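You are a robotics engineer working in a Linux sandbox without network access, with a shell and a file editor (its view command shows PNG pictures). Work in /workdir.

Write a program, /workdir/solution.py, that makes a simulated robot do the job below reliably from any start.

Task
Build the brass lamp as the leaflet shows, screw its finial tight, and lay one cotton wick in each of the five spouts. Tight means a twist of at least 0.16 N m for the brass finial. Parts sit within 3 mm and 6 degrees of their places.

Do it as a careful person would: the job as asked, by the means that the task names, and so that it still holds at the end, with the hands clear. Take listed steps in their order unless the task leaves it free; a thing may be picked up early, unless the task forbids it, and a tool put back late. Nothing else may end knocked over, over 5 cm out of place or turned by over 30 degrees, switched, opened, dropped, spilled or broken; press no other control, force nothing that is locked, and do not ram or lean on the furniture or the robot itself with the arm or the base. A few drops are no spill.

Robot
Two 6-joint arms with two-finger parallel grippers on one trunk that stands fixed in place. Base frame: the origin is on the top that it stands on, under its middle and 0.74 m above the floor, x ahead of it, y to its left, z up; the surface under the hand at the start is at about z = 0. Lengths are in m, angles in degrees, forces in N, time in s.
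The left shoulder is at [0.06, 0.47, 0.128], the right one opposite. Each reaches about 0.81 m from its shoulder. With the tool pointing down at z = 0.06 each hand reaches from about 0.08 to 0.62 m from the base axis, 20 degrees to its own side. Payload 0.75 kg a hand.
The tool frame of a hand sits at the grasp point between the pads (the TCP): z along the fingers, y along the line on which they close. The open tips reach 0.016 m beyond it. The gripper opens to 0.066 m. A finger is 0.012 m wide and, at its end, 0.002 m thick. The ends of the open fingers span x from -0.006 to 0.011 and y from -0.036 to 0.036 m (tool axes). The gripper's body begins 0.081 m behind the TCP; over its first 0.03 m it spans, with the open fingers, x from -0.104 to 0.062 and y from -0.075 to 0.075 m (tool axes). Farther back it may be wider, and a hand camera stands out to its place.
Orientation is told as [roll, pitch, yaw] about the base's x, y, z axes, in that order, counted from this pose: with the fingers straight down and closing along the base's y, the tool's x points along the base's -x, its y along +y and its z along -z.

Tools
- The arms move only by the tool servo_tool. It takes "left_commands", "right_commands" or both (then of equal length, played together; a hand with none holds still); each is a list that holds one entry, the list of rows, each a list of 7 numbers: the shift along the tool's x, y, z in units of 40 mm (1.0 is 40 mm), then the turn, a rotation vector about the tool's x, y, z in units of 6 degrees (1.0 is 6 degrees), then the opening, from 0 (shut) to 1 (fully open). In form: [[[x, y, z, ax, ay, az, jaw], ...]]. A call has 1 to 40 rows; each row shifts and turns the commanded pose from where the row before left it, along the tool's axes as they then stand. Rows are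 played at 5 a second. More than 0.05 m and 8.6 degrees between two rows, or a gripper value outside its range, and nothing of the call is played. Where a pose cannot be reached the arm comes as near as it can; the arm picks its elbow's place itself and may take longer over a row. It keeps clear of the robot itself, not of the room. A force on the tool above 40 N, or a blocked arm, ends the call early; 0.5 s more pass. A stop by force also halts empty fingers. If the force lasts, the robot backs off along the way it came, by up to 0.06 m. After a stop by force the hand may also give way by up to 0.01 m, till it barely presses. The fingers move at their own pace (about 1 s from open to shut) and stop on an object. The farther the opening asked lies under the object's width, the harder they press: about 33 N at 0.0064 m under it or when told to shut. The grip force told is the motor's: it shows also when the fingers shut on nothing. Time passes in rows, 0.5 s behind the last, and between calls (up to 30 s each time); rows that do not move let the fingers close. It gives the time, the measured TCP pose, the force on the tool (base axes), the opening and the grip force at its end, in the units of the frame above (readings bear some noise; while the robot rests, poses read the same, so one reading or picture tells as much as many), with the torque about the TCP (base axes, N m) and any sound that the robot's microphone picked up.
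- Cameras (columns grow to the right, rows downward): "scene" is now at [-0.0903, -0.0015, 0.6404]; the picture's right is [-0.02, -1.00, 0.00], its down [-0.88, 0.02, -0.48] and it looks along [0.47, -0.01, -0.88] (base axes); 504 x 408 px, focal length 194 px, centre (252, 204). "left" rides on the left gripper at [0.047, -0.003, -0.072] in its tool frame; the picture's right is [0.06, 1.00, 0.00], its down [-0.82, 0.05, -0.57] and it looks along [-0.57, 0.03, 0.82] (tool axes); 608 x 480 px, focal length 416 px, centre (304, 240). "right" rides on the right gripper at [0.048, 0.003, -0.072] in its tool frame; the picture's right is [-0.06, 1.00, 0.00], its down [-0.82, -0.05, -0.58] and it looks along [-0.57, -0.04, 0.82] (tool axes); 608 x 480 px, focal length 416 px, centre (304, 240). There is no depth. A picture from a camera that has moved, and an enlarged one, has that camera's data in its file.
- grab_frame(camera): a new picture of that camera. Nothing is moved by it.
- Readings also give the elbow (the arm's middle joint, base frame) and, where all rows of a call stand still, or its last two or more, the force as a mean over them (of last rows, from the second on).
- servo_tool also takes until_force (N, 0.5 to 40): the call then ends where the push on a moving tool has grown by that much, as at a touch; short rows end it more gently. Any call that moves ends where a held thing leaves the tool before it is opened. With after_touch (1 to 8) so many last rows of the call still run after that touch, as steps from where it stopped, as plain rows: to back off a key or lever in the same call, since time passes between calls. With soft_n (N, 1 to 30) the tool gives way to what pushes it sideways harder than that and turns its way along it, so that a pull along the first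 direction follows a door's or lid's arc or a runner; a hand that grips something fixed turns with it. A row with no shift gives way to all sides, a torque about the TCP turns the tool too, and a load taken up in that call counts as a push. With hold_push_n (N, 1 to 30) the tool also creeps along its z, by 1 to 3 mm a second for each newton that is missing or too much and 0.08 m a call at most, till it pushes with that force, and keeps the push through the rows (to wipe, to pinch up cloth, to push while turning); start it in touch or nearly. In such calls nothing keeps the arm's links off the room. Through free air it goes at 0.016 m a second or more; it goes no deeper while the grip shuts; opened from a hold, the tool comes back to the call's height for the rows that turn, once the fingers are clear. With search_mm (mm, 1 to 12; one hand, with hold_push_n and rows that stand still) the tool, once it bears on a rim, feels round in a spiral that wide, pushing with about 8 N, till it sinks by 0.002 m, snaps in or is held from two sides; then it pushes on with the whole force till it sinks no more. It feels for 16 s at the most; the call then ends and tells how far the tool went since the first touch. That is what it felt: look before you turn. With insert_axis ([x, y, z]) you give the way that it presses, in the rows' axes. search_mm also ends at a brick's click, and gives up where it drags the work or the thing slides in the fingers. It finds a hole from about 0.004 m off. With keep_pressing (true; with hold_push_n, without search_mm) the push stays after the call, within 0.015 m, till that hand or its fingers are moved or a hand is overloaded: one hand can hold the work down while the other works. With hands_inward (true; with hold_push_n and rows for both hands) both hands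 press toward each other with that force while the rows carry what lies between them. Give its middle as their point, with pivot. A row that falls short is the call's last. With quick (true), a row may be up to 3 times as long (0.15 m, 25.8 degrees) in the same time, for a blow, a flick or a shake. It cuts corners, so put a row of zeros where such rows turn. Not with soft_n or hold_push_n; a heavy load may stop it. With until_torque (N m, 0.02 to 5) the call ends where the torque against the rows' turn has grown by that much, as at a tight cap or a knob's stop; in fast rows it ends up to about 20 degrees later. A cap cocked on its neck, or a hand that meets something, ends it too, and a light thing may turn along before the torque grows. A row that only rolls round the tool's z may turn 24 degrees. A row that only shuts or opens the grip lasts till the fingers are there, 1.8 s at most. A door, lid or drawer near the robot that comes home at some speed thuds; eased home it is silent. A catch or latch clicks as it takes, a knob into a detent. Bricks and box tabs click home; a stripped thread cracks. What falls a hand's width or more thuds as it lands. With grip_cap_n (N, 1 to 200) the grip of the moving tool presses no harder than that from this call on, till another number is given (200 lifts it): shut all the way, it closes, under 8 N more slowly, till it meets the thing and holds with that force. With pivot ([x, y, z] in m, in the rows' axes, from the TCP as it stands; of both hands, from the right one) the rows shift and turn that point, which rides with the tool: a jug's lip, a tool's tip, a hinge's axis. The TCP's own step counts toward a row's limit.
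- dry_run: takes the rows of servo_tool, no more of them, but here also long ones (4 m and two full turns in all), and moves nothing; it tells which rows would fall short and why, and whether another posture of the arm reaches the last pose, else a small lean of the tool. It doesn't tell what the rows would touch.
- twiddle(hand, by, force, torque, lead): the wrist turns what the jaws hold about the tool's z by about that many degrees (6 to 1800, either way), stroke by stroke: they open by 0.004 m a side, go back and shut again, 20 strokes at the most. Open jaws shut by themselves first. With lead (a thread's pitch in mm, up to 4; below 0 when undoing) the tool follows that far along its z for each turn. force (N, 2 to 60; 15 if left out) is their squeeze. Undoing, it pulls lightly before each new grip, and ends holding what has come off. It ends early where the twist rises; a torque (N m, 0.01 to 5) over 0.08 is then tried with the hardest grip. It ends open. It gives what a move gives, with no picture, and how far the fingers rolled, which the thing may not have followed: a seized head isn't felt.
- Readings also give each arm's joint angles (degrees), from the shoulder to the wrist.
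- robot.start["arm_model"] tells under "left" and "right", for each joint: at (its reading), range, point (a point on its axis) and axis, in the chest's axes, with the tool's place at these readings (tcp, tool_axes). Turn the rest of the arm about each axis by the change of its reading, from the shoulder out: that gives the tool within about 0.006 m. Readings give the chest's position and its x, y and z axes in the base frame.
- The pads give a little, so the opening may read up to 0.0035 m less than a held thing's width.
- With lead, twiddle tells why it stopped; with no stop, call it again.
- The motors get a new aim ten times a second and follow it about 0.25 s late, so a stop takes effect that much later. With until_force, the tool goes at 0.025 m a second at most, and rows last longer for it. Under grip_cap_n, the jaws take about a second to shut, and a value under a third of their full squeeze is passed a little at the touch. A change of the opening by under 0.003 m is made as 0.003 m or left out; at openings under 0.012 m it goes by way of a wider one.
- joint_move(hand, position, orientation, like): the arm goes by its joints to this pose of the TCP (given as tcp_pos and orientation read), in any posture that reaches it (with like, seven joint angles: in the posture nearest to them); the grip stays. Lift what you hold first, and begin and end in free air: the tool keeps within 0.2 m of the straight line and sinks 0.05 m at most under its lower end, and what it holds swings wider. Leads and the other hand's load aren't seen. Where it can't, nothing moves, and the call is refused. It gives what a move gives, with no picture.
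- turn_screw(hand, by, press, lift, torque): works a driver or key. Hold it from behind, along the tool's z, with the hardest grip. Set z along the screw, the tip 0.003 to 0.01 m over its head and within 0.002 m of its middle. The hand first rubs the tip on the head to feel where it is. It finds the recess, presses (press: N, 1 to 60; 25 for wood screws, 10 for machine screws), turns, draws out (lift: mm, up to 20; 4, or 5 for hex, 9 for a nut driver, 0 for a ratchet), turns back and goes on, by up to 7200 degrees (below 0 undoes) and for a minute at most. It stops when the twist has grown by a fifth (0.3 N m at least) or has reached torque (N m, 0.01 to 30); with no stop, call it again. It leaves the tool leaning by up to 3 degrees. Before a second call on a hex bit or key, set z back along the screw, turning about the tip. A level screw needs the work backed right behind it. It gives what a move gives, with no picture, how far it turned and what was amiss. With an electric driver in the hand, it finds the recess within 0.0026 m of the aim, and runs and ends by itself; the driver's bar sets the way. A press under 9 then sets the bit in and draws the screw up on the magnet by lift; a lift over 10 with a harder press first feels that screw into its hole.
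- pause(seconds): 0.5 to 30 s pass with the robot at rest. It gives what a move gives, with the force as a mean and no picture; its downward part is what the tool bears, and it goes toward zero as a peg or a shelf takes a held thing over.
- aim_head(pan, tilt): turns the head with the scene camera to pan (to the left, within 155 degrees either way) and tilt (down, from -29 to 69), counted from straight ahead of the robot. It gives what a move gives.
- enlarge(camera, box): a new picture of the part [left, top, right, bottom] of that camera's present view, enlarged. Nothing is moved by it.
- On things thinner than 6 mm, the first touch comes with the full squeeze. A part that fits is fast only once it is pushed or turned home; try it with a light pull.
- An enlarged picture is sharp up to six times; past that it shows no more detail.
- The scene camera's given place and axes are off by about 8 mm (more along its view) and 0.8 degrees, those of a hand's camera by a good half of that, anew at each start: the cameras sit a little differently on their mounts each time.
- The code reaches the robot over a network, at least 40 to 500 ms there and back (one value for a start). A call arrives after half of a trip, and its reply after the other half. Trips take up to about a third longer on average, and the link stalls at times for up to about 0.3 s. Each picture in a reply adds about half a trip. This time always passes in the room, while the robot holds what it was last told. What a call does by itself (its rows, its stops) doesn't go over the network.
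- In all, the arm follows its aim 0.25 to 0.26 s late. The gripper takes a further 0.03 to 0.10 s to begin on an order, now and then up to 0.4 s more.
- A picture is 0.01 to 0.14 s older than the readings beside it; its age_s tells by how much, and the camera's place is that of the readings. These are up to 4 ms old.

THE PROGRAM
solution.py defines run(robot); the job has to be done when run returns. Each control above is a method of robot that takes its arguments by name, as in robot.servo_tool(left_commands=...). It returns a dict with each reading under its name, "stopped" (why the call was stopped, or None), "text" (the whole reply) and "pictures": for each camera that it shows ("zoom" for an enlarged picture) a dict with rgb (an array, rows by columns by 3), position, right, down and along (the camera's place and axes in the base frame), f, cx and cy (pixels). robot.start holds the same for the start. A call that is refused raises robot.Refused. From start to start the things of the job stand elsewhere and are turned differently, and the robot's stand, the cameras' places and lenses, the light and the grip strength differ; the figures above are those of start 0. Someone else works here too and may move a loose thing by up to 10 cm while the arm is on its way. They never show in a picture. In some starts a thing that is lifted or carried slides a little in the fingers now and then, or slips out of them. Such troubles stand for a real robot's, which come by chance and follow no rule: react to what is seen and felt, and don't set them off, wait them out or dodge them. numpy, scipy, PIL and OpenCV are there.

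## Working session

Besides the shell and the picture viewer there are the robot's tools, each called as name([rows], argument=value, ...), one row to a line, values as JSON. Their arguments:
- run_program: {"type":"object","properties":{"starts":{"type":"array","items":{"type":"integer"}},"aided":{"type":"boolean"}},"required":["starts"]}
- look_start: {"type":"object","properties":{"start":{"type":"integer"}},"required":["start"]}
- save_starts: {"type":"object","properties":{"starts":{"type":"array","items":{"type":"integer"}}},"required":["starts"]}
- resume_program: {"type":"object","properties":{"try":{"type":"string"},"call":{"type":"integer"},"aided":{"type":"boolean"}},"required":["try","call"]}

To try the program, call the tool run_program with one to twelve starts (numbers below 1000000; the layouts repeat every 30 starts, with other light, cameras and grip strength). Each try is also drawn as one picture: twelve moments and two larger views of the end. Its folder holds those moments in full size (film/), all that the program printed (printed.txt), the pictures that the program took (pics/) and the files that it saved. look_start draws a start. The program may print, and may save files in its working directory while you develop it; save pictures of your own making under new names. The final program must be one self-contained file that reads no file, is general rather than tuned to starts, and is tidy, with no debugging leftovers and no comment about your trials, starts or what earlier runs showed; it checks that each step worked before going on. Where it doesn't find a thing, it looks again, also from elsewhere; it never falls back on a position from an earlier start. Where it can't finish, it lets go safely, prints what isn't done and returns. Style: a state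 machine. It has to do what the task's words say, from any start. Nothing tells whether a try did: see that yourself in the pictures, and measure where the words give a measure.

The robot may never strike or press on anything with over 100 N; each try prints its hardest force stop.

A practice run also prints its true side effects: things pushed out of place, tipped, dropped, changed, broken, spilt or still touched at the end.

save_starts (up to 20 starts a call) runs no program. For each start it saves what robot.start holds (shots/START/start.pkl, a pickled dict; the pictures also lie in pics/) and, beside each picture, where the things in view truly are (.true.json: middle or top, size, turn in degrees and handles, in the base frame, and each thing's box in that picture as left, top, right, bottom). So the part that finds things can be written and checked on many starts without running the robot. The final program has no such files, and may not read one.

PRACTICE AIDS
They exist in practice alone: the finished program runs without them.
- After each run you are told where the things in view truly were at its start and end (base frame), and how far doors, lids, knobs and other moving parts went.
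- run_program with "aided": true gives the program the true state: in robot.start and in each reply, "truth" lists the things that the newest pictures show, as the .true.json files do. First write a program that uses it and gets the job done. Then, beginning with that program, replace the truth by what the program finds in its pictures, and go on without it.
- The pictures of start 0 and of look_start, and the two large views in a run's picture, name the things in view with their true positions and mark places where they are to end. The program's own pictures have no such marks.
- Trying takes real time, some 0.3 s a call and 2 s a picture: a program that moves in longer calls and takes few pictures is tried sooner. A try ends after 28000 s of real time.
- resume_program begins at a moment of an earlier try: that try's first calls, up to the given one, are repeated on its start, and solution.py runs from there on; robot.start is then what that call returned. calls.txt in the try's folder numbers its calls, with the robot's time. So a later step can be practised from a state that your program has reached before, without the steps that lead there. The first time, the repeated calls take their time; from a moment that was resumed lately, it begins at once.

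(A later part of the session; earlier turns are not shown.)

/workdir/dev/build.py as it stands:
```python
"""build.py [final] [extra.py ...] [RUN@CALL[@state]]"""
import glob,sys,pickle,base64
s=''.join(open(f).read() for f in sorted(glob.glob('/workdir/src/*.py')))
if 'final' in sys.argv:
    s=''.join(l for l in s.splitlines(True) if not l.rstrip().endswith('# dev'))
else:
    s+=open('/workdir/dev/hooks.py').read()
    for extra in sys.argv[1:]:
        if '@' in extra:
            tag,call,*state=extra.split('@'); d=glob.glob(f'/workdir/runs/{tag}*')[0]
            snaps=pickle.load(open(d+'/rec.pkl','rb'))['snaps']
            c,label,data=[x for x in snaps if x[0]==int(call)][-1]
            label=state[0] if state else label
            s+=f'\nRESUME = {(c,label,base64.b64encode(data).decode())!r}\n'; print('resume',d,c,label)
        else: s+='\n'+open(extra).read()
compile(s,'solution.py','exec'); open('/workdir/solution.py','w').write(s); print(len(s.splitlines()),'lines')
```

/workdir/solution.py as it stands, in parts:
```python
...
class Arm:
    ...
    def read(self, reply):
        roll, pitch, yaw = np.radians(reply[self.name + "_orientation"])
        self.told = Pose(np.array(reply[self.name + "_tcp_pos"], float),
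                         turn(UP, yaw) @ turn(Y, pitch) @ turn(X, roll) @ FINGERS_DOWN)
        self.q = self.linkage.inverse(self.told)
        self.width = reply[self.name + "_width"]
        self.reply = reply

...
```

```bash
cd /workdir && ls; ls src dev | head -100; nproc
```

```text
dev
lay.py
lay.txt
pics
runs
shots
solution.py
src
src_018
src_021
src_028
src_030
start0
dev:
build.py
cal2_0_left.pkl
cal2_0_right.pkl
cal2_11_left.pkl
cal2_11_right.pkl
cal2_13_left.pkl
cal2_13_right.pkl
cal_007_start0_left.pkl
cal_007_start0_right.pkl
cal_007_start11_left.pkl
cal_007_start11_right.pkl
cal_007_start13_left.pkl
cal_007_start13_right.pkl
e1.py
e10.py
e11.py
e2.py
e3.py
e4.py
e5.py
e6.py
e7.py
e8.py
e9.py
edit.py
ex1.py
ex2.py
ex3.py
ex4.py
ex5.py
ex6.py
ex7.py
ex8.py
ex_base.py
final_029.py
final_030.py
fing.py
fitk.py
fr.py
fr2.py
fr3.py
hooks.py
hub.py
kin.py
load.py
mock.py
mockall.sh
mont.py
plot.py
pnp.py
pnp_007_start0.pkl
pnp_007_start11.pkl
pnp_007_start13.pkl
prof.py
rec.py
rect.py
scatter.py
stop_at_dish.py
stop_at_sleeve.py
t1.py
t10.py
t11.py
t12.py
t13.py
t14.py
t15.py
t16.py
t17.py
t18.py
t19.py
t2.py
t20.py
t21.py
t22.py
t23.py
t24.py
t25.py
t26.py
t27.py
t28.py
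t29.py
t3.py
t30.py
t31.py
t32.py
t33.py
t34.py
t35.py
t36.py
t37.py
t38.py
t39.py
t4.py
t40.py
t41.py
t42.py
t43.py
t44.py
t45.py
2
```

```bash
cd /workdir && diff -r src_030 src
```

```text
diff -r src_030/d_shapes.py src/d_shapes.py
242c242
< FLARED = Shape("flared piece", 0.05, [(13, 0), (13, 8), (22, 20), (22, 25)], [(22.5, 8)])
---
> FLARED = Shape("flared piece", 0.05, [(13, 0), (13, 8), (22, 20), (22, 25)], [(22.5, 8), (4, 5)])
diff -r src_030/g_plan.py src/g_plan.py
96c96
<                     best = Transfer(costs.min(), arm, part, start, grip, opening, width,
---
>                     best = Transfer(costs.min(), arm, part, start, grip, opening, grasps[index][1],
214,215c214,215
<     """To a free place, on its side with its top toward a shoulder, where it is easily stood up."""
<     shape, goals, goal_costs = part.shape, [], []
---
>     """To a free place, on its side; if it can be, with its top toward a shoulder, to be easily stood up."""
>     shape = part.shape
217,221c217,222
<     for spot, cost in zip(*free_spots(world, part, taker)):
<         toward = min((arm.linkage.shoulder - spot for arm in arms), key=norm)
<         for yaw in math.atan2(toward[1], toward[0]) + np.array([-30, 30]) * DEG:
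<             for spin in (0, math.pi):
<                 axes = turn(UP, yaw) @ turn(Y, tilt) @ turn(UP, spin)
---
>     for yaws in ((-30, 30), (-120, -90, -60, 60, 90, 120, 180)):
>         goals, goal_costs = [], []
>         for spot, cost in zip(*free_spots(world, part, taker)):
>             toward = min((arm.linkage.shoulder - spot for arm in arms), key=norm)
>             for yaw, spin in itertools.product(yaws, (0, math.pi)):
>                 axes = turn(UP, math.atan2(toward[1], toward[0]) + yaw * DEG) @ turn(Y, tilt) @ turn(UP, spin)
223,225c224,229
<                 goal_costs.append(cost)
<     return plan_transfer(world, arms, part, shape.grasps(range(-170, 181, 10)), Pose.stack(goals),
<                          np.array(goal_costs), 0.07)
---
>                 goal_costs.append(cost + (abs(yaw) - 30) / 40)
>         plan = plan_transfer(world, arms, part, shape.grasps(range(-170, 181, 10)), Pose.stack(goals),
>                              np.array(goal_costs), 0.07)
>         if plan:
>             return plan
>     return None
diff -r src_030/h_rig.py src/h_rig.py
119,129c119,138
<         for _ in range(2):
<             calibration.sightings = []
<             for view in views:
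<                 sight(*view, True)
<             misfits = calibration.solve()
<         log("calibrated", arm.name, misfits, np.degrees(calibration.offsets), calibration.values[6:9] / MM, np.degrees(calibration.values[9:12]), calibration.values[12:15] / MM)  # dev
<         if (np.sum(misfits < 6) < 5 or not calibration.finger_sightings
<                 or np.abs(calibration.values / calibration.DOUBT).max() > 8):
<             calibration.set(np.zeros(18))
<             raise Setback(f"the {arm.name} arm's views of the board don't agree")
<         arm.calibrated = True
---
>         for first in range(len(views)):
>             if first:
>                 # An early view may have been misread and have led the rest astray.
>                 calibration.sightings = []
>                 calibration.set(np.zeros(18))
>                 for view in views[first:] + views[:first]:
>                     sight(*view, len(calibration.sightings) > 3)
>                     calibration.solve()
>             for _ in range(2):
>                 calibration.sightings = []
>                 for view in views:
>                     sight(*view, True)
>                 misfits = calibration.solve()
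>             log("calibrated", arm.name, misfits, np.degrees(calibration.offsets), calibration.values[6:9] / MM, np.degrees(calibration.values[9:12]), calibration.values[12:15] / MM)  # dev
>             arm.calibrated = (np.sum(misfits < 6) >= 5 and len(calibration.finger_sightings) > 0
>                               and np.abs(calibration.values / calibration.DOUBT).max() <= 8)
>             if arm.calibrated:
>                 return
>         calibration.set(np.zeros(18))
>         raise Setback(f"the {arm.name} arm's views of the board don't agree")
diff -r src_030/i_job.py src/i_job.py
598c598,601
<         """Presses the finial on the rod, turns it on and tells whether it then resists a light pull."""
---
>         """Presses the finial on the rod, turns it on and tells whether it then resists a light pull.
> 
>         The pull is longer where the finial has hardly sunk, as it may just stand on the tip.
>         """
607,608c610,611
<         seated = arm.pose
<         arm.glide(seated.shifted(5 * MM * UP), 0.002, still=1, touching=True)
---
>         seated, pull = arm.pose, 5 + 4 * ramp(arm.load_height - THREAD_START, 1.5 * MM, 3 * MM)
>         arm.glide(seated.shifted(pull * MM * UP), 0.002, still=1, touching=True)
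```

```bash
cd /workdir && python dev/build.py && (OMP_NUM_THREADS=1 timeout 200 python dev/mock.py 13 > /tmp/m13.txt 2>&1 & OMP_NUM_THREADS=1 timeout 200 python dev/mock.py 4 > /tmp/m4.txt 2>&1; wait); tail -12 /tmp/m13.txt | cut -c1-220; echo ------; tail -12 /tmp/m4.txt | cut -c1-220
```

```text
2990 lines
[506   820]   wick score 0.95
[506   820]   wick score 0.95
[506   820]   wick score 0.94
[506   820]   wick off [-0.21  0.34 -1.72] 0.35
[506   820]   wick off [-0.17 -0.   -1.5 ] 0.35
[506   820]   wick off [ 0.01 -0.21  1.93] 0.20
[506   820]   wick off [-0.13 -0.2   0.23] 0.20
[506   820]   wick off [-0.03 -0.61  0.81] 0.20
[506   820] STATE finish
The lamp is built.
[507   824] STATE end
RESULT 13 built 14 tight True loose [] time 824 cpu 65 calls 507
------
[501   835]   wick score 0.95
[501   835]   wick score 0.94
[501   835]   wick score 0.94
[501   835]   wick off [0.01 0.   1.52] 0.20
[501   835]   wick off [-0.16  0.76  0.04] 0.35
[501   835]   wick off [-0.16 -0.1  -0.18] 0.35
[501   835]   wick off [-0.16 -0.02 -0.88] 0.35
[501   835]   wick off [-0.16  0.5  -0.61] 0.35
[501   835] STATE finish
The lamp is built.
[502   840] STATE end
RESULT 4 built 14 tight True loose [] time 840 cpu 71 calls 502
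```

```bash
cd /workdir && sed -n 560,700p src/i_job.py; grep -n "def ramp" -A5 src/*.py; grep -n "^import\|^from" src/a_base.py
```

```text
        return True

    def check_rod(self):
        """Looks from the side at whether the doubtful part sits on the rod."""
        world = self.world
        for arm in sorted(self.arms.values(), key=lambda arm: arm is self.plan.arm):
            goal = plan_view(world, arm, world.doubtful.middle, (15, 25, 35), (0.18, 0.23))
            if goal is not None:
                self.park(self.other(arm))
                arm.jaw = FULL_OPENING
                self.travel(arm, goal)
                if self.confirm_seated(arm):
                    break
        return self.survey

    # -------- the finial

    def about_rod(self, arm, tool, angles):
        centre = Pose(self.world.rod(0) + arm.bias, np.eye(3))
        return centre @ Pose.upright(np.zeros(3), angles) @ centre.inverse() @ tool

    @staticmethod
    def swung(arm, tool):
        """How far the hand is turned about the vertical from that tool pose."""
        return wrap(math.atan2(*arm.pose.R[1::-1, 1]) - math.atan2(*tool.R[1::-1, 1]))

    def swing_round(self, arm, tool, end, step=None, **options):
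        """Swings the hand about the rod, till it is that angle from the given tool pose."""
        start = self.swung(arm, tool)
        count = math.ceil(abs(end - start) / (step or self.stroke.step) + 1)
        pace = np.minimum(np.minimum(np.arange(count) + 0.5, count - np.arange(count) - 0.5), 1)
        angles = start + (end - start) * np.cumsum(pace) / pace.sum()
        arm.follow(arm.joints(self.about_rod(arm, tool, angles)), quick=True, **options)

    def tell(self, arm, text):  # dev
        log("  ", text, ((arm.load_pose.p if arm.held else arm.pose.at(FINGERTIP)) - self.world.rod(ROD_TOP) - arm.bias) / MM, arm.reply[arm.name + "_contact_force"], arm.reply[arm.name + "_moment"], "w %.1f" % (arm.width / MM), true_of(arm.reply, "finial"), true_of(arm.reply, "foot"))  # dev
  # dev
    def take_thread(self, arm):
        """Presses the finial on the rod, turns it on and tells whether it then resists a light pull.

        The pull is longer where the finial has hardly sunk, as it may just stand on the tip.
        """
        arm.glide(self.over_rod(arm, THREAD_START - 2 * MM), 0.003, still=1, touching=True)
        self.tell(arm, "pressed")  # dev
        for _ in range(3):
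            if not self.wiggle(arm):
                break
        pressed = self.over_rod(arm, arm.load_height - 2.5 * MM)
        self.swing_round(arm, pressed, -self.stroke.half, touching=True)
        self.tell(arm, "turned on")  # dev
        seated, pull = arm.pose, 5 + 4 * ramp(arm.load_height - THREAD_START, 1.5 * MM, 3 * MM)
        arm.glide(seated.shifted(pull * MM * UP), 0.002, still=1, touching=True)
        self.tell(arm, "pulled")  # dev
        self.check_grip(arm)
        if arm.pose.p[2] < seated.p[2] + 2 * MM:
            arm.bias = arm.bias + (arm.load_height - THREAD_START + PITCH / 2) * UP
            arm.glide(seated, 0.003, touching=True)
            return True
        self.lift_to(arm, ROD_TOP + 0.012)
        self.swing_round(arm, pressed.shifted((arm.pose.p - pressed.p) * UP), 0, still=1)
        self.check_load(arm)
        return False

    def start_finial(self):
        """Sets the finial on the rod's tip and turns it till the thread holds it."""
        world, arm, half = self.world, self.plan.arm, self.stroke.half
        sweep = self.about_rod(arm, self.plan.goal @ self.plan.grip, np.linspace(-half, half, 9))
        self.present(arm)
        for _ in range(4):
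            self.line_up(arm, [sweep[k] for k in range(9)])
            if self.take_thread(arm):
                break
        else:
            raise Setback("the finial doesn't take the thread")
        world.built.append(Part(FINIAL, Pose.upright(world.rod(THREAD_START))))
        arm.held, self.turned = None, half
        arm.set_jaw(2 * FINIAL.radius + FINIAL.play, 2)
        self.note_progress()
        return self.screw

    def reach_finial(self):
        """Brings an open hand round the finial that sits on the rod."""
        world, finial = self.world, self.world.placed(FINIAL)
        for self.stroke in plan_strokes(world, self.arms.values(), [finial]):
            arm = self.stroke.arm
            self.park(self.other(arm))
            arm.jaw, self.twists = FULL_OPENING, []
            self.travel(arm, arm.joints(self.stroke.tool(finial.pose.p + arm.bias)), 0.02)
            self.sight_finial(arm)
            arm.set_jaw(2 * FINIAL.radius + FINIAL.play)
            return self.screw
        raise Setback("neither hand can turn the finial")

    def sight_finial(self, arm):
        """Follows the lamp, which may creep while the finial is turned, by this hand's view of it."""
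        world, finial = self.world, self.world.placed(FINIAL)
        picture = self.look(arm.name, finial.middle + arm.bias, 0.04)
        pose = finial.pose.shifted(arm.bias)
        fit = fit_part(FINIAL.stacked_outline, picture, pose, spread(np.array([2, 2, 0.7]) * MM, 0.3 * DEG),
                       4 * MM, self.hand_screen(arm))
        log("  finial seen", fit.support, fit.count, (fit.pose.p - pose.p) / MM, "z %.1f" % (finial.pose.p[2] / MM), world.rod(0) / MM)  # dev
        keep(picture=picture, shape=FINIAL.name, pose=pose, fit=fit.pose, screen=self.hand_screen(arm), kind="finial")  # dev
        if fit.support > 0.35:
            world.move_lamp(world.foot.pose.p + 0.6 * (fit.pose.p - pose.p))

    def twist_has_risen(self):
        """Whether the last short strokes met clearly more twist than the free ones before them."""
        excess = np.array(self.twists[:1:-1]) - np.median(self.twists[:3])
        return np.sum(excess * np.cumprod(excess > 0.05)) > 0.25

    def screw(self):
        """One stroke: the open fingers swing back, shut on the finial and turn it on.

        Near the seat the strokes are short and alike, so that a rise in their twist stands out.
        """
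        world, stroke = self.world, self.stroke
        arm, finial = stroke.arm, world.placed(FINIAL)
        near = self.turned > self.FREE_TURN - self.SHORT_STROKE
        half = min(stroke.half, (self.SHORT_STROKE if near else self.FREE_TURN - self.turned) / 2)
        self.sight_finial(arm)
        tool = stroke.tool(finial.pose.p + arm.bias)
        self.swing_round(arm, tool, half, still=1)
        arm.set_jaw(0.0)
        self.tell(arm, "closed")  # dev
        if abs(arm.width - 2 * FINIAL.radius) > 4 * MM:
            raise Setback("the finial isn't between the fingers")
        try:
            self.swing_round(arm, tool, -half, 10 * DEG if near else None, touching=True)
        finally:
            self.turned += half - self.swung(arm, tool)
        self.tell(arm, "turned %.0f" % (self.turned / DEG))  # dev
        if near:
            self.twists.append(arm.reply[arm.name + "_moment"][2])
            self.tight = self.twist_has_risen()
        height = THREAD_START - PITCH * self.turned / (2 * math.pi)
        finial.pose = Pose.upright(world.rod(max(height, SEATS[FINIAL])))
        self.screwed = self.tight or self.turned > self.FULL_TURN
        arm.set_jaw(FULL_OPENING if self.screwed else 2 * FINIAL.radius + FINIAL.play, 2)
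        if not self.screwed:
            return self.screw
        log("twists", self.twists, self.tight)  # dev
src/b_picture.py:3:def ramp(value, low, high):
src/b_picture.py-4-    return np.clip((value - low) / (high - low), 0, 1)
src/b_picture.py-5-
src/b_picture.py-6-
src/b_picture.py-7-def redness(rgb):
src/b_picture.py-8-    return np.log((rgb[..., 0] + 6) / (rgb[..., 1] + 6))
8:import itertools
9:import math
10:from dataclasses import dataclass
12:import cv2
13:import numpy as np
14:from scipy import ndimage
15:from scipy.optimize import least_squares
16:from scipy.sparse.csgraph import dijkstra
```

```bash
cd /workdir && python dev/build.py final && awk 'length>110' solution.py | wc -l && grep -n "# dev\|log(\|keep(\|snap(\|true_of\|open(" solution.py | head; python -c "import ast;ast.parse(open('solution.py').read())" && python -m pyflakes solution.py 2>/dev/null | head; wc -l solution.py; cp solution.py dev/final_031.py; rm -rf src_031; cp -r src src_031; for d in runs/*; do n=$(ls $d | wc -l); echo "$d n=$n born=$(stat -c %w $d | cut -c6-19) mod=$(stat -c %y $d | cut -c6-19)"; done | tail -45
```

```text
2866 lines
0
155:    return np.log((rgb[..., 0] + 6) / (rgb[..., 1] + 6))
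159:    return np.log((rgb[..., 1] + 6) / (rgb[..., 2] + 6))
275:        logs = np.log(strip + 12)
1478:    strip = ndimage.uniform_filter1d(np.log(picture.sample(picture.project(points)) + 12), 8, axis=0)
2866 solution.py
runs/021_start71 n=7 born=12-28 18:09:54 mod=12-28 19:41:05
runs/021_start74 n=7 born=12-28 18:09:58 mod=12-28 19:22:33
runs/021_start75 n=7 born=12-28 18:09:23 mod=12-28 19:56:12
runs/022_start71 n=7 born=12-28 20:09:32 mod=12-28 21:38:40
runs/023_start71 n=7 born=12-28 21:57:19 mod=12-28 22:17:12
runs/024_start7 n=7 born=12-28 22:23:05 mod=12-28 23:09:24
runs/025_start7 n=7 born=12-28 23:11:33 mod=12-28 23:15:27
runs/026_start7 n=7 born=12-28 23:18:39 mod=12-28 23:30:20
runs/027_start7 n=7 born=12-28 23:31:57 mod=12-28 23:35:12
runs/028_start76 n=7 born=12-28 23:41:51 mod=12-29 00:58:36
runs/028_start77 n=7 born=12-28 23:41:52 mod=12-29 01:08:15
runs/028_start78 n=7 born=12-28 23:40:47 mod=12-29 01:16:27
runs/028_start80 n=7 born=12-28 23:40:48 mod=12-29 01:08:40
runs/028_start81 n=7 born=12-28 23:41:18 mod=12-29 01:14:54
runs/028_start83 n=7 born=12-28 23:41:14 mod=12-29 01:29:06
runs/028_start84 n=7 born=12-28 23:40:48 mod=12-29 01:18:41
runs/028_start85 n=7 born=12-28 23:41:18 mod=12-29 01:03:52
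runs/028_start86 n=7 born=12-28 23:41:16 mod=12-29 01:17:11
runs/028_start87 n=7 born=12-28 23:40:47 mod=12-29 01:39:14
runs/028_start88 n=7 born=12-28 23:41:51 mod=12-29 01:11:47
runs/028_start89 n=7 born=12-28 23:41:50 mod=12-29 01:32:50
runs/029_start100 n=6 born=12-29 01:41:20 mod=12-29 03:11:05
runs/029_start102 n=6 born=12-29 01:42:34 mod=12-29 03:06:56
runs/029_start103 n=6 born=12-29 01:41:57 mod=12-29 03:54:24
runs/029_start104 n=6 born=12-29 01:41:57 mod=12-29 03:06:27
runs/029_start105 n=6 born=12-29 01:41:57 mod=12-29 03:50:43
runs/029_start109 n=6 born=12-29 01:41:21 mod=12-29 03:54:05
runs/029_start112 n=6 born=12-29 01:41:55 mod=12-29 02:23:47
runs/029_start90 n=6 born=12-29 01:41:19 mod=12-29 03:48:48
runs/029_start91 n=6 born=12-29 01:42:33 mod=12-29 03:10:01
runs/029_start94 n=6 born=12-29 01:42:35 mod=12-29 03:04:57
runs/029_start96 n=6 born=12-29 01:42:35 mod=12-29 02:57:44
runs/029_start99 n=6 born=12-29 01:41:21 mod=12-29 03:14:45
runs/030_start103 n=6 born=12-29 04:18:11 mod=12-29 06:04:51
runs/030_start112 n=6 born=12-29 04:18:12 mod=12-29 06:05:03
runs/030_start122 n=6 born=12-29 04:18:13 mod=12-29 04:44:56
runs/030_start123 n=6 born=12-29 04:19:05 mod=12-29 05:30:39
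runs/030_start124 n=6 born=12-29 04:19:05 mod=12-29 05:49:40
runs/030_start125 n=6 born=12-29 04:17:27 mod=12-29 06:48:28
runs/030_start126 n=6 born=12-29 04:19:07 mod=12-29 04:57:56
runs/030_start127 n=6 born=12-29 04:17:27 mod=12-29 06:27:39
runs/030_start128 n=6 born=12-29 04:17:27 mod=12-29 05:55:23
runs/030_start129 n=6 born=12-29 04:19:05 mod=12-29 05:53:36
runs/030_start130 n=6 born=12-29 04:18:11 mod=12-29 05:49:21
runs/030_start131 n=6 born=12-29 04:17:26 mod=12-29 06:14:16
```

```bash
cd /workdir && python - <<'E'
import os,subprocess,collections,glob
r=collections.defaultdict(list)
for d in sorted(glob.glob('runs/*')):
    b,m=map(int,subprocess.check_output(['stat','-c','%W %Y',d]).split())
    try: n=sum(1 for _ in open(d+'/calls.txt'))
    except Exception: n=-1
    r[d[5:8]].append((round((m-b)/60),n))
for k,v in r.items():
    if k>='012': print(k,len(v),v)
E
uptime
```

```text
012 1 [(2, 73)]
013 1 [(25, 203)]
014 1 [(6, 196)]
015 8 [(42, 176), (170, 765), (64, 283), (75, 419), (361, 2420), (70, 324), (129, 651), (241, 1249)]
016 12 [(107, 743), (99, 544), (102, 549), (87, 526), (93, 583), (93, 496), (99, 557), (71, 353), (99, 603), (94, 527), (108, 609), (43, 266)]
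017 12 [(93, 472), (93, 442), (100, 573), (121, 584), (96, 514), (98, 537), (94, 496), (104, 475), (82, 449), (20, 171), (85, 435), (115, 502)]
018 12 [(89, 541), (96, 585), (86, 492), (77, 457), (89, 538), (78, 457), (77, 494), (77, 503), (86, 508), (53, 291), (100, 590), (66, 459)]
019 1 [(76, 398)]
020 1 [(76, 387)]
021 12 [(94, 494), (107, 521), (110, 639), (81, 477), (105, 527), (85, 491), (86, 557), (83, 463), (78, 444), (91, 520), (73, 432), (107, 617)]
022 1 [(89, 506)]
023 1 [(20, 601)]
024 1 [(46, 322)]
025 1 [(4, 248)]
026 1 [(12, 297)]
027 1 [(3, 249)]
028 12 [(77, 436), (86, 453), (96, 459), (88, 473), (94, 513), (108, 543), (98, 464), (83, 455), (96, 547), (118, 564), (90, 490), (111, 487)]
029 12 [(90, 479), (84, 491), (132, 674), (84, 447), (129, 525), (133, 568), (42, 313), (127, 519), (87, 462), (82, 452), (75, 444), (93, 480)]
030 12 [(107, 559), (107, 488), (27, 176), (72, 423), (91, 455), (151, 573), (39, 223), (130, 548), (98, 458), (95, 490), (91, 431), (117, 553)]
 06:53:54 up 1 day,  9:41,  0 users,  load average: 1.19, 0.55, 0.26
```

run_program(starts=[152,153])

```text
start 152: the program ran to its end; ended at 929 s after 517 calls; force stops 0; side effects: none; picture: runs/031_start152/film.png
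truly, at the start (base frame, m): brass lamp foot middle [0.377, 0.028, 0.12], turned 90.0 degrees; brass bell piece middle [0.443, 0.276, 0.028], turned -45.0 degrees; brass large collar middle [0.253, 0.143, 0.018], turned 75.0 degrees; brass vase piece middle [0.437, 0.163, 0.035], turned 90.0 degrees; brass small collar middle [0.298, 0.264, 0.018], turned 63.0 degrees; brass stem bead middle [0.381, 0.207, 0.022], turned 45.0 degrees; brass flared piece middle [0.358, 0.139, 0.025], turned -171.0 degrees; brass top sleeve middle [0.259, 0.076, 0.021], turned 84.0 degrees; brass oil dish middle [0.405, -0.165, 0.025], turned 98.0 degrees; cotton wick middle [0.267, -0.112, 0.023], turned 0.0 degrees; cotton wick middle [0.267, -0.147, 0.023], turned 0.0 degrees; cotton wick middle [0.267, -0.182, 0.023], turned 0.0 degrees; brass finial middle [0.195, -0.074, 0.015], turned -97.0 degrees; red work board middle [0.352, 0.028, 0.01], turned -90.0 degrees; brass lamp leaflet middle [0.615, 0.032, 0.133], turned -92.0 degrees
truly, at the end (base frame, m): brass lamp foot middle [0.375, 0.031, 0.12], turned 90.0 degrees; brass bell piece middle [0.375, 0.031, 0.06], turned -98.0 degrees; brass large collar middle [0.375, 0.031, 0.081], turned 91.0 degrees; brass vase piece middle [0.376, 0.031, 0.109], turned 75.0 degrees; brass small collar middle [0.375, 0.031, 0.137], turned 12.0 degrees; brass top sleeve middle [0.375, 0.032, 0.209], turned 93.0 degrees; brass oil dish middle [0.372, 0.035, 0.2], turned 139.0 degrees; cotton wick middle [0.395, 0.073, 0.208], turned -110.0 degrees; cotton wick middle [0.421, 0.029, 0.208], turned -5.0 degrees; cotton wick middle [0.341, 0.061, 0.208], turned -41.0 degrees; cotton wick middle [0.387, -0.014, 0.208], turned 102.0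 degrees; cotton wick middle [0.336, 0.008, 0.208], turned 31.0 degrees; brass finial middle [0.375, 0.031, 0.249], turned -1.0 degrees; orange t-shirt middle [0.63, -0.401, 0.036], its own corners (two of the hem, then the upper outer ends) [[0.709, -0.396, 0.005], [0.637, -0.405, 0.005], [0.581, -0.303, 0.005], [0.685, -0.478, 0.005]], the middle of its top edge [0.546, -0.378, 0.009], 20% lying open; laundry tub middle [0.633, -0.392, 0.035], turned -90.0 degrees; shallow tiffin tin middle [0.382, -0.672, 0.023], turned 90.0 degrees
The lamp is built.

start 153: the program ran to its end; ended at 975 s after 532 calls; force stops 0; side effects: none; picture: runs/031_start153/film.png
truly, at the start (base frame, m): brass lamp foot middle [0.378, -0.028, 0.12], turned 90.0 degrees; brass bell piece middle [0.406, 0.238, 0.028], turned -166.0 degrees; brass large collar middle [0.202, 0.122, 0.013], turned -88.0 degrees; brass vase piece middle [0.466, 0.12, 0.035], turned 7.0 degrees; brass small collar middle [0.263, 0.24, 0.018], turned -70.0 degrees; brass stem bead middle [0.285, 0.178, 0.022], turned -64.0 degrees; brass flared piece middle [0.376, 0.08, 0.025], turned 10.0 degrees; brass top sleeve middle [0.285, 0.067, 0.021], turned 96.0 degrees; brass oil dish middle [0.405, -0.213, 0.025], turned -80.0 degrees; cotton wick middle [0.268, -0.133, 0.023], turned 0.0 degrees; cotton wick middle [0.268, -0.168, 0.023], turned 0.0 degrees; cotton wick middle [0.268, -0.203, 0.023], turned 0.0 degrees; cotton wick middle [0.268, -0.238, 0.023], turned 0.0 degrees; cotton wick middle [0.268, -0.273, 0.023], turned 0.0 degrees; brass finial middle [0.126, 0.025, 0.012], turned 7.0 degrees; red work board middle [0.353, -0.028, 0.01], turned -90.0 degrees
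truly, at the end (base frame, m): brass lamp foot middle [0.375, -0.03, 0.12], turned 85.0 degrees; brass bell piece middle [0.375, -0.031, 0.06], turned 132.0 degrees; brass large collar middle [0.375, -0.03, 0.081], turned -20.0 degrees; brass vase piece middle [0.375, -0.03, 0.109], turned -81.0 degrees; brass small collar middle [0.375, -0.03, 0.137], turned -133.0 degrees; brass top sleeve middle [0.375, -0.03, 0.209], turned 19.0 degrees; brass oil dish middle [0.376, -0.034, 0.2], turned -73.0 degrees; cotton wick middle [0.39, 0.014, 0.208], turned -109.0 degrees; cotton wick middle [0.421, -0.029, 0.208], turned 179.0 degrees; cotton wick middle [0.34, -0.001, 0.208], turned -37.0 degrees; cotton wick middle [0.39, -0.072, 0.208], turned 106.0 degrees; cotton wick middle [0.338, -0.055, 0.208], turned 35.0 degrees; brass finial middle [0.375, -0.03, 0.249], turned -178.0 degrees; orange t-shirt middle [0.63, -0.451, 0.036], its own corners (two of the hem, then the upper outer ends) [[0.709, -0.446, 0.005], [0.637, -0.455, 0.005], [0.581, -0.353, 0.005], [0.685, -0.528, 0.005]], the middle of its top edge [0.546, -0.428, 0.009], 20% lying open; laundry tub middle [0.633, -0.442, 0.035], turned -90.0 degrees; shallow tiffin tin middle [0.382, -0.722, 0.023], turned 90.0 degrees
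The large collar lies otherwise than planned for.
The lamp is built.
```

```bash
cd /workdir && cmp solution.py dev/final_031.py && echo same; python - <<'E'
import numpy as np
for s,c,w in (("152",(.375,.031),[(.395,.073),(.421,.029),(.341,.061),(.387,-.014),(.336,.008)]),("153",(.375,-.030),[(.39,.014),(.421,-.029),(.34,-.001),(.39,-.072),(.338,-.055)])):
    d=np.array(w)-c; a=np.sort(np.degrees(np.arctan2(d[:,1],d[:,0]))%360)
    print(s,np.round(np.hypot(*d.T)*1000,1),np.round(np.diff(np.r_[a,a[0]+360]),1))
E
cat runs/031_start152/printed.txt runs/031_start153/printed.txt
```

```text
same
152 [46.5 46.  45.3 46.6 45.3] [74.  72.  74.4 72.6 67. ]
153 [46.5 46.  45.5 44.6 44.7] [69.9 69.2 73.7 75.6 71.6]
The lamp is built.
The large collar lies otherwise than planned for.
The lamp is built.
```

View /workdir/runs/031_start152/film.png

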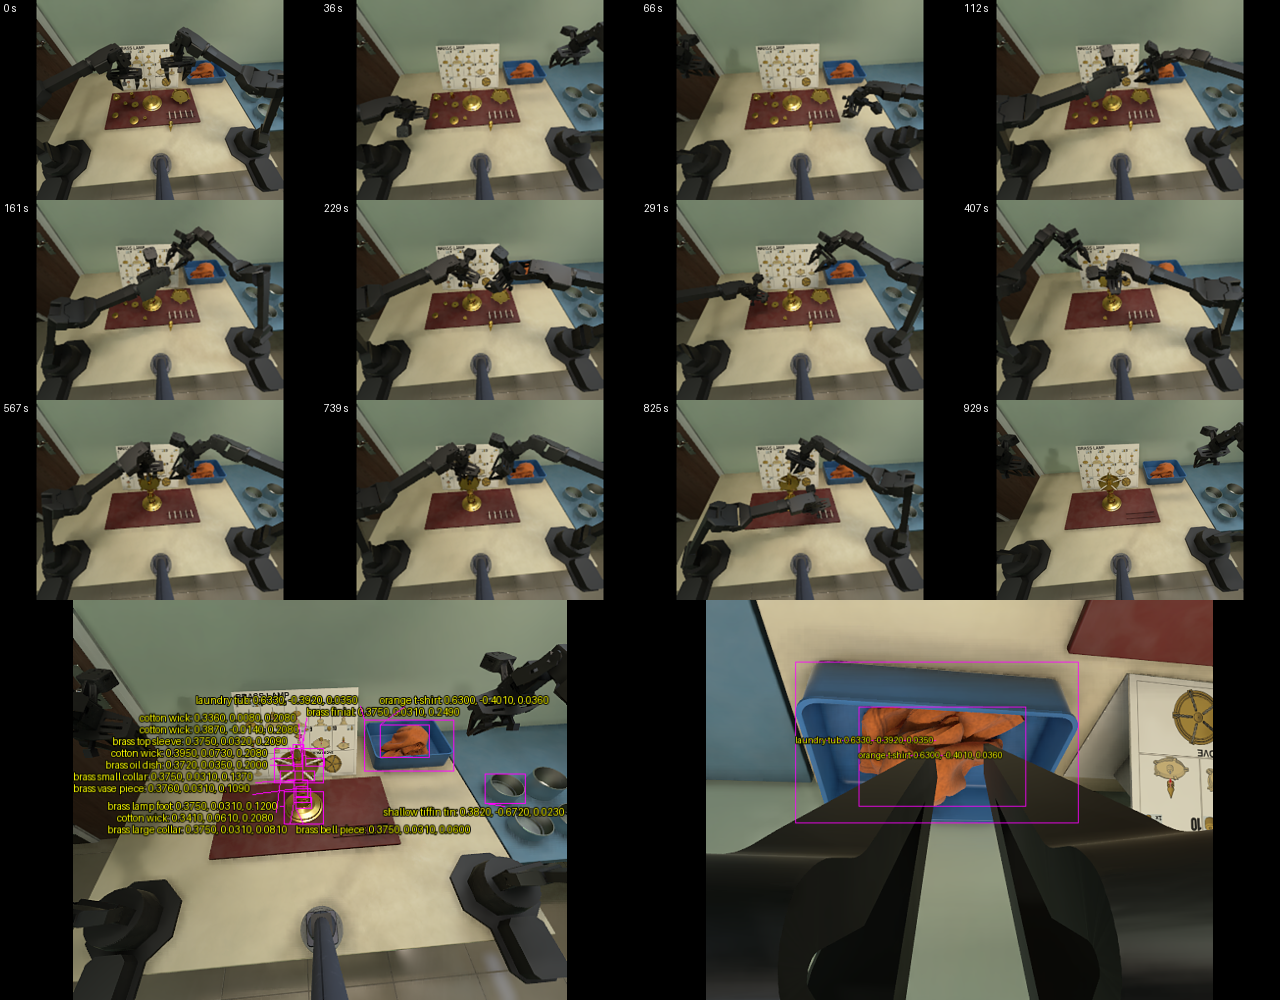

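View /workdir/runs/031_start153/film.png

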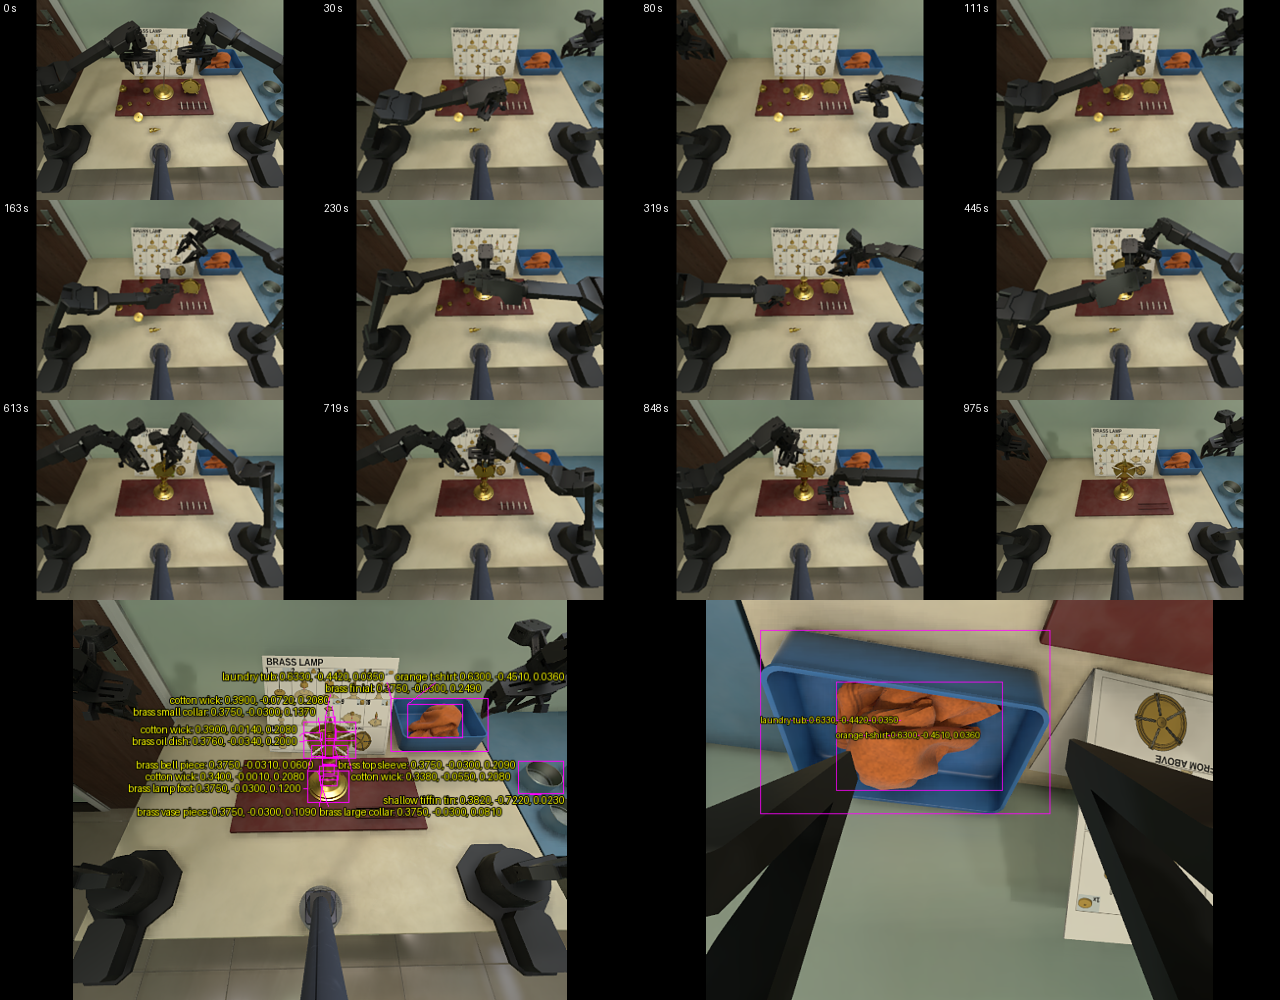

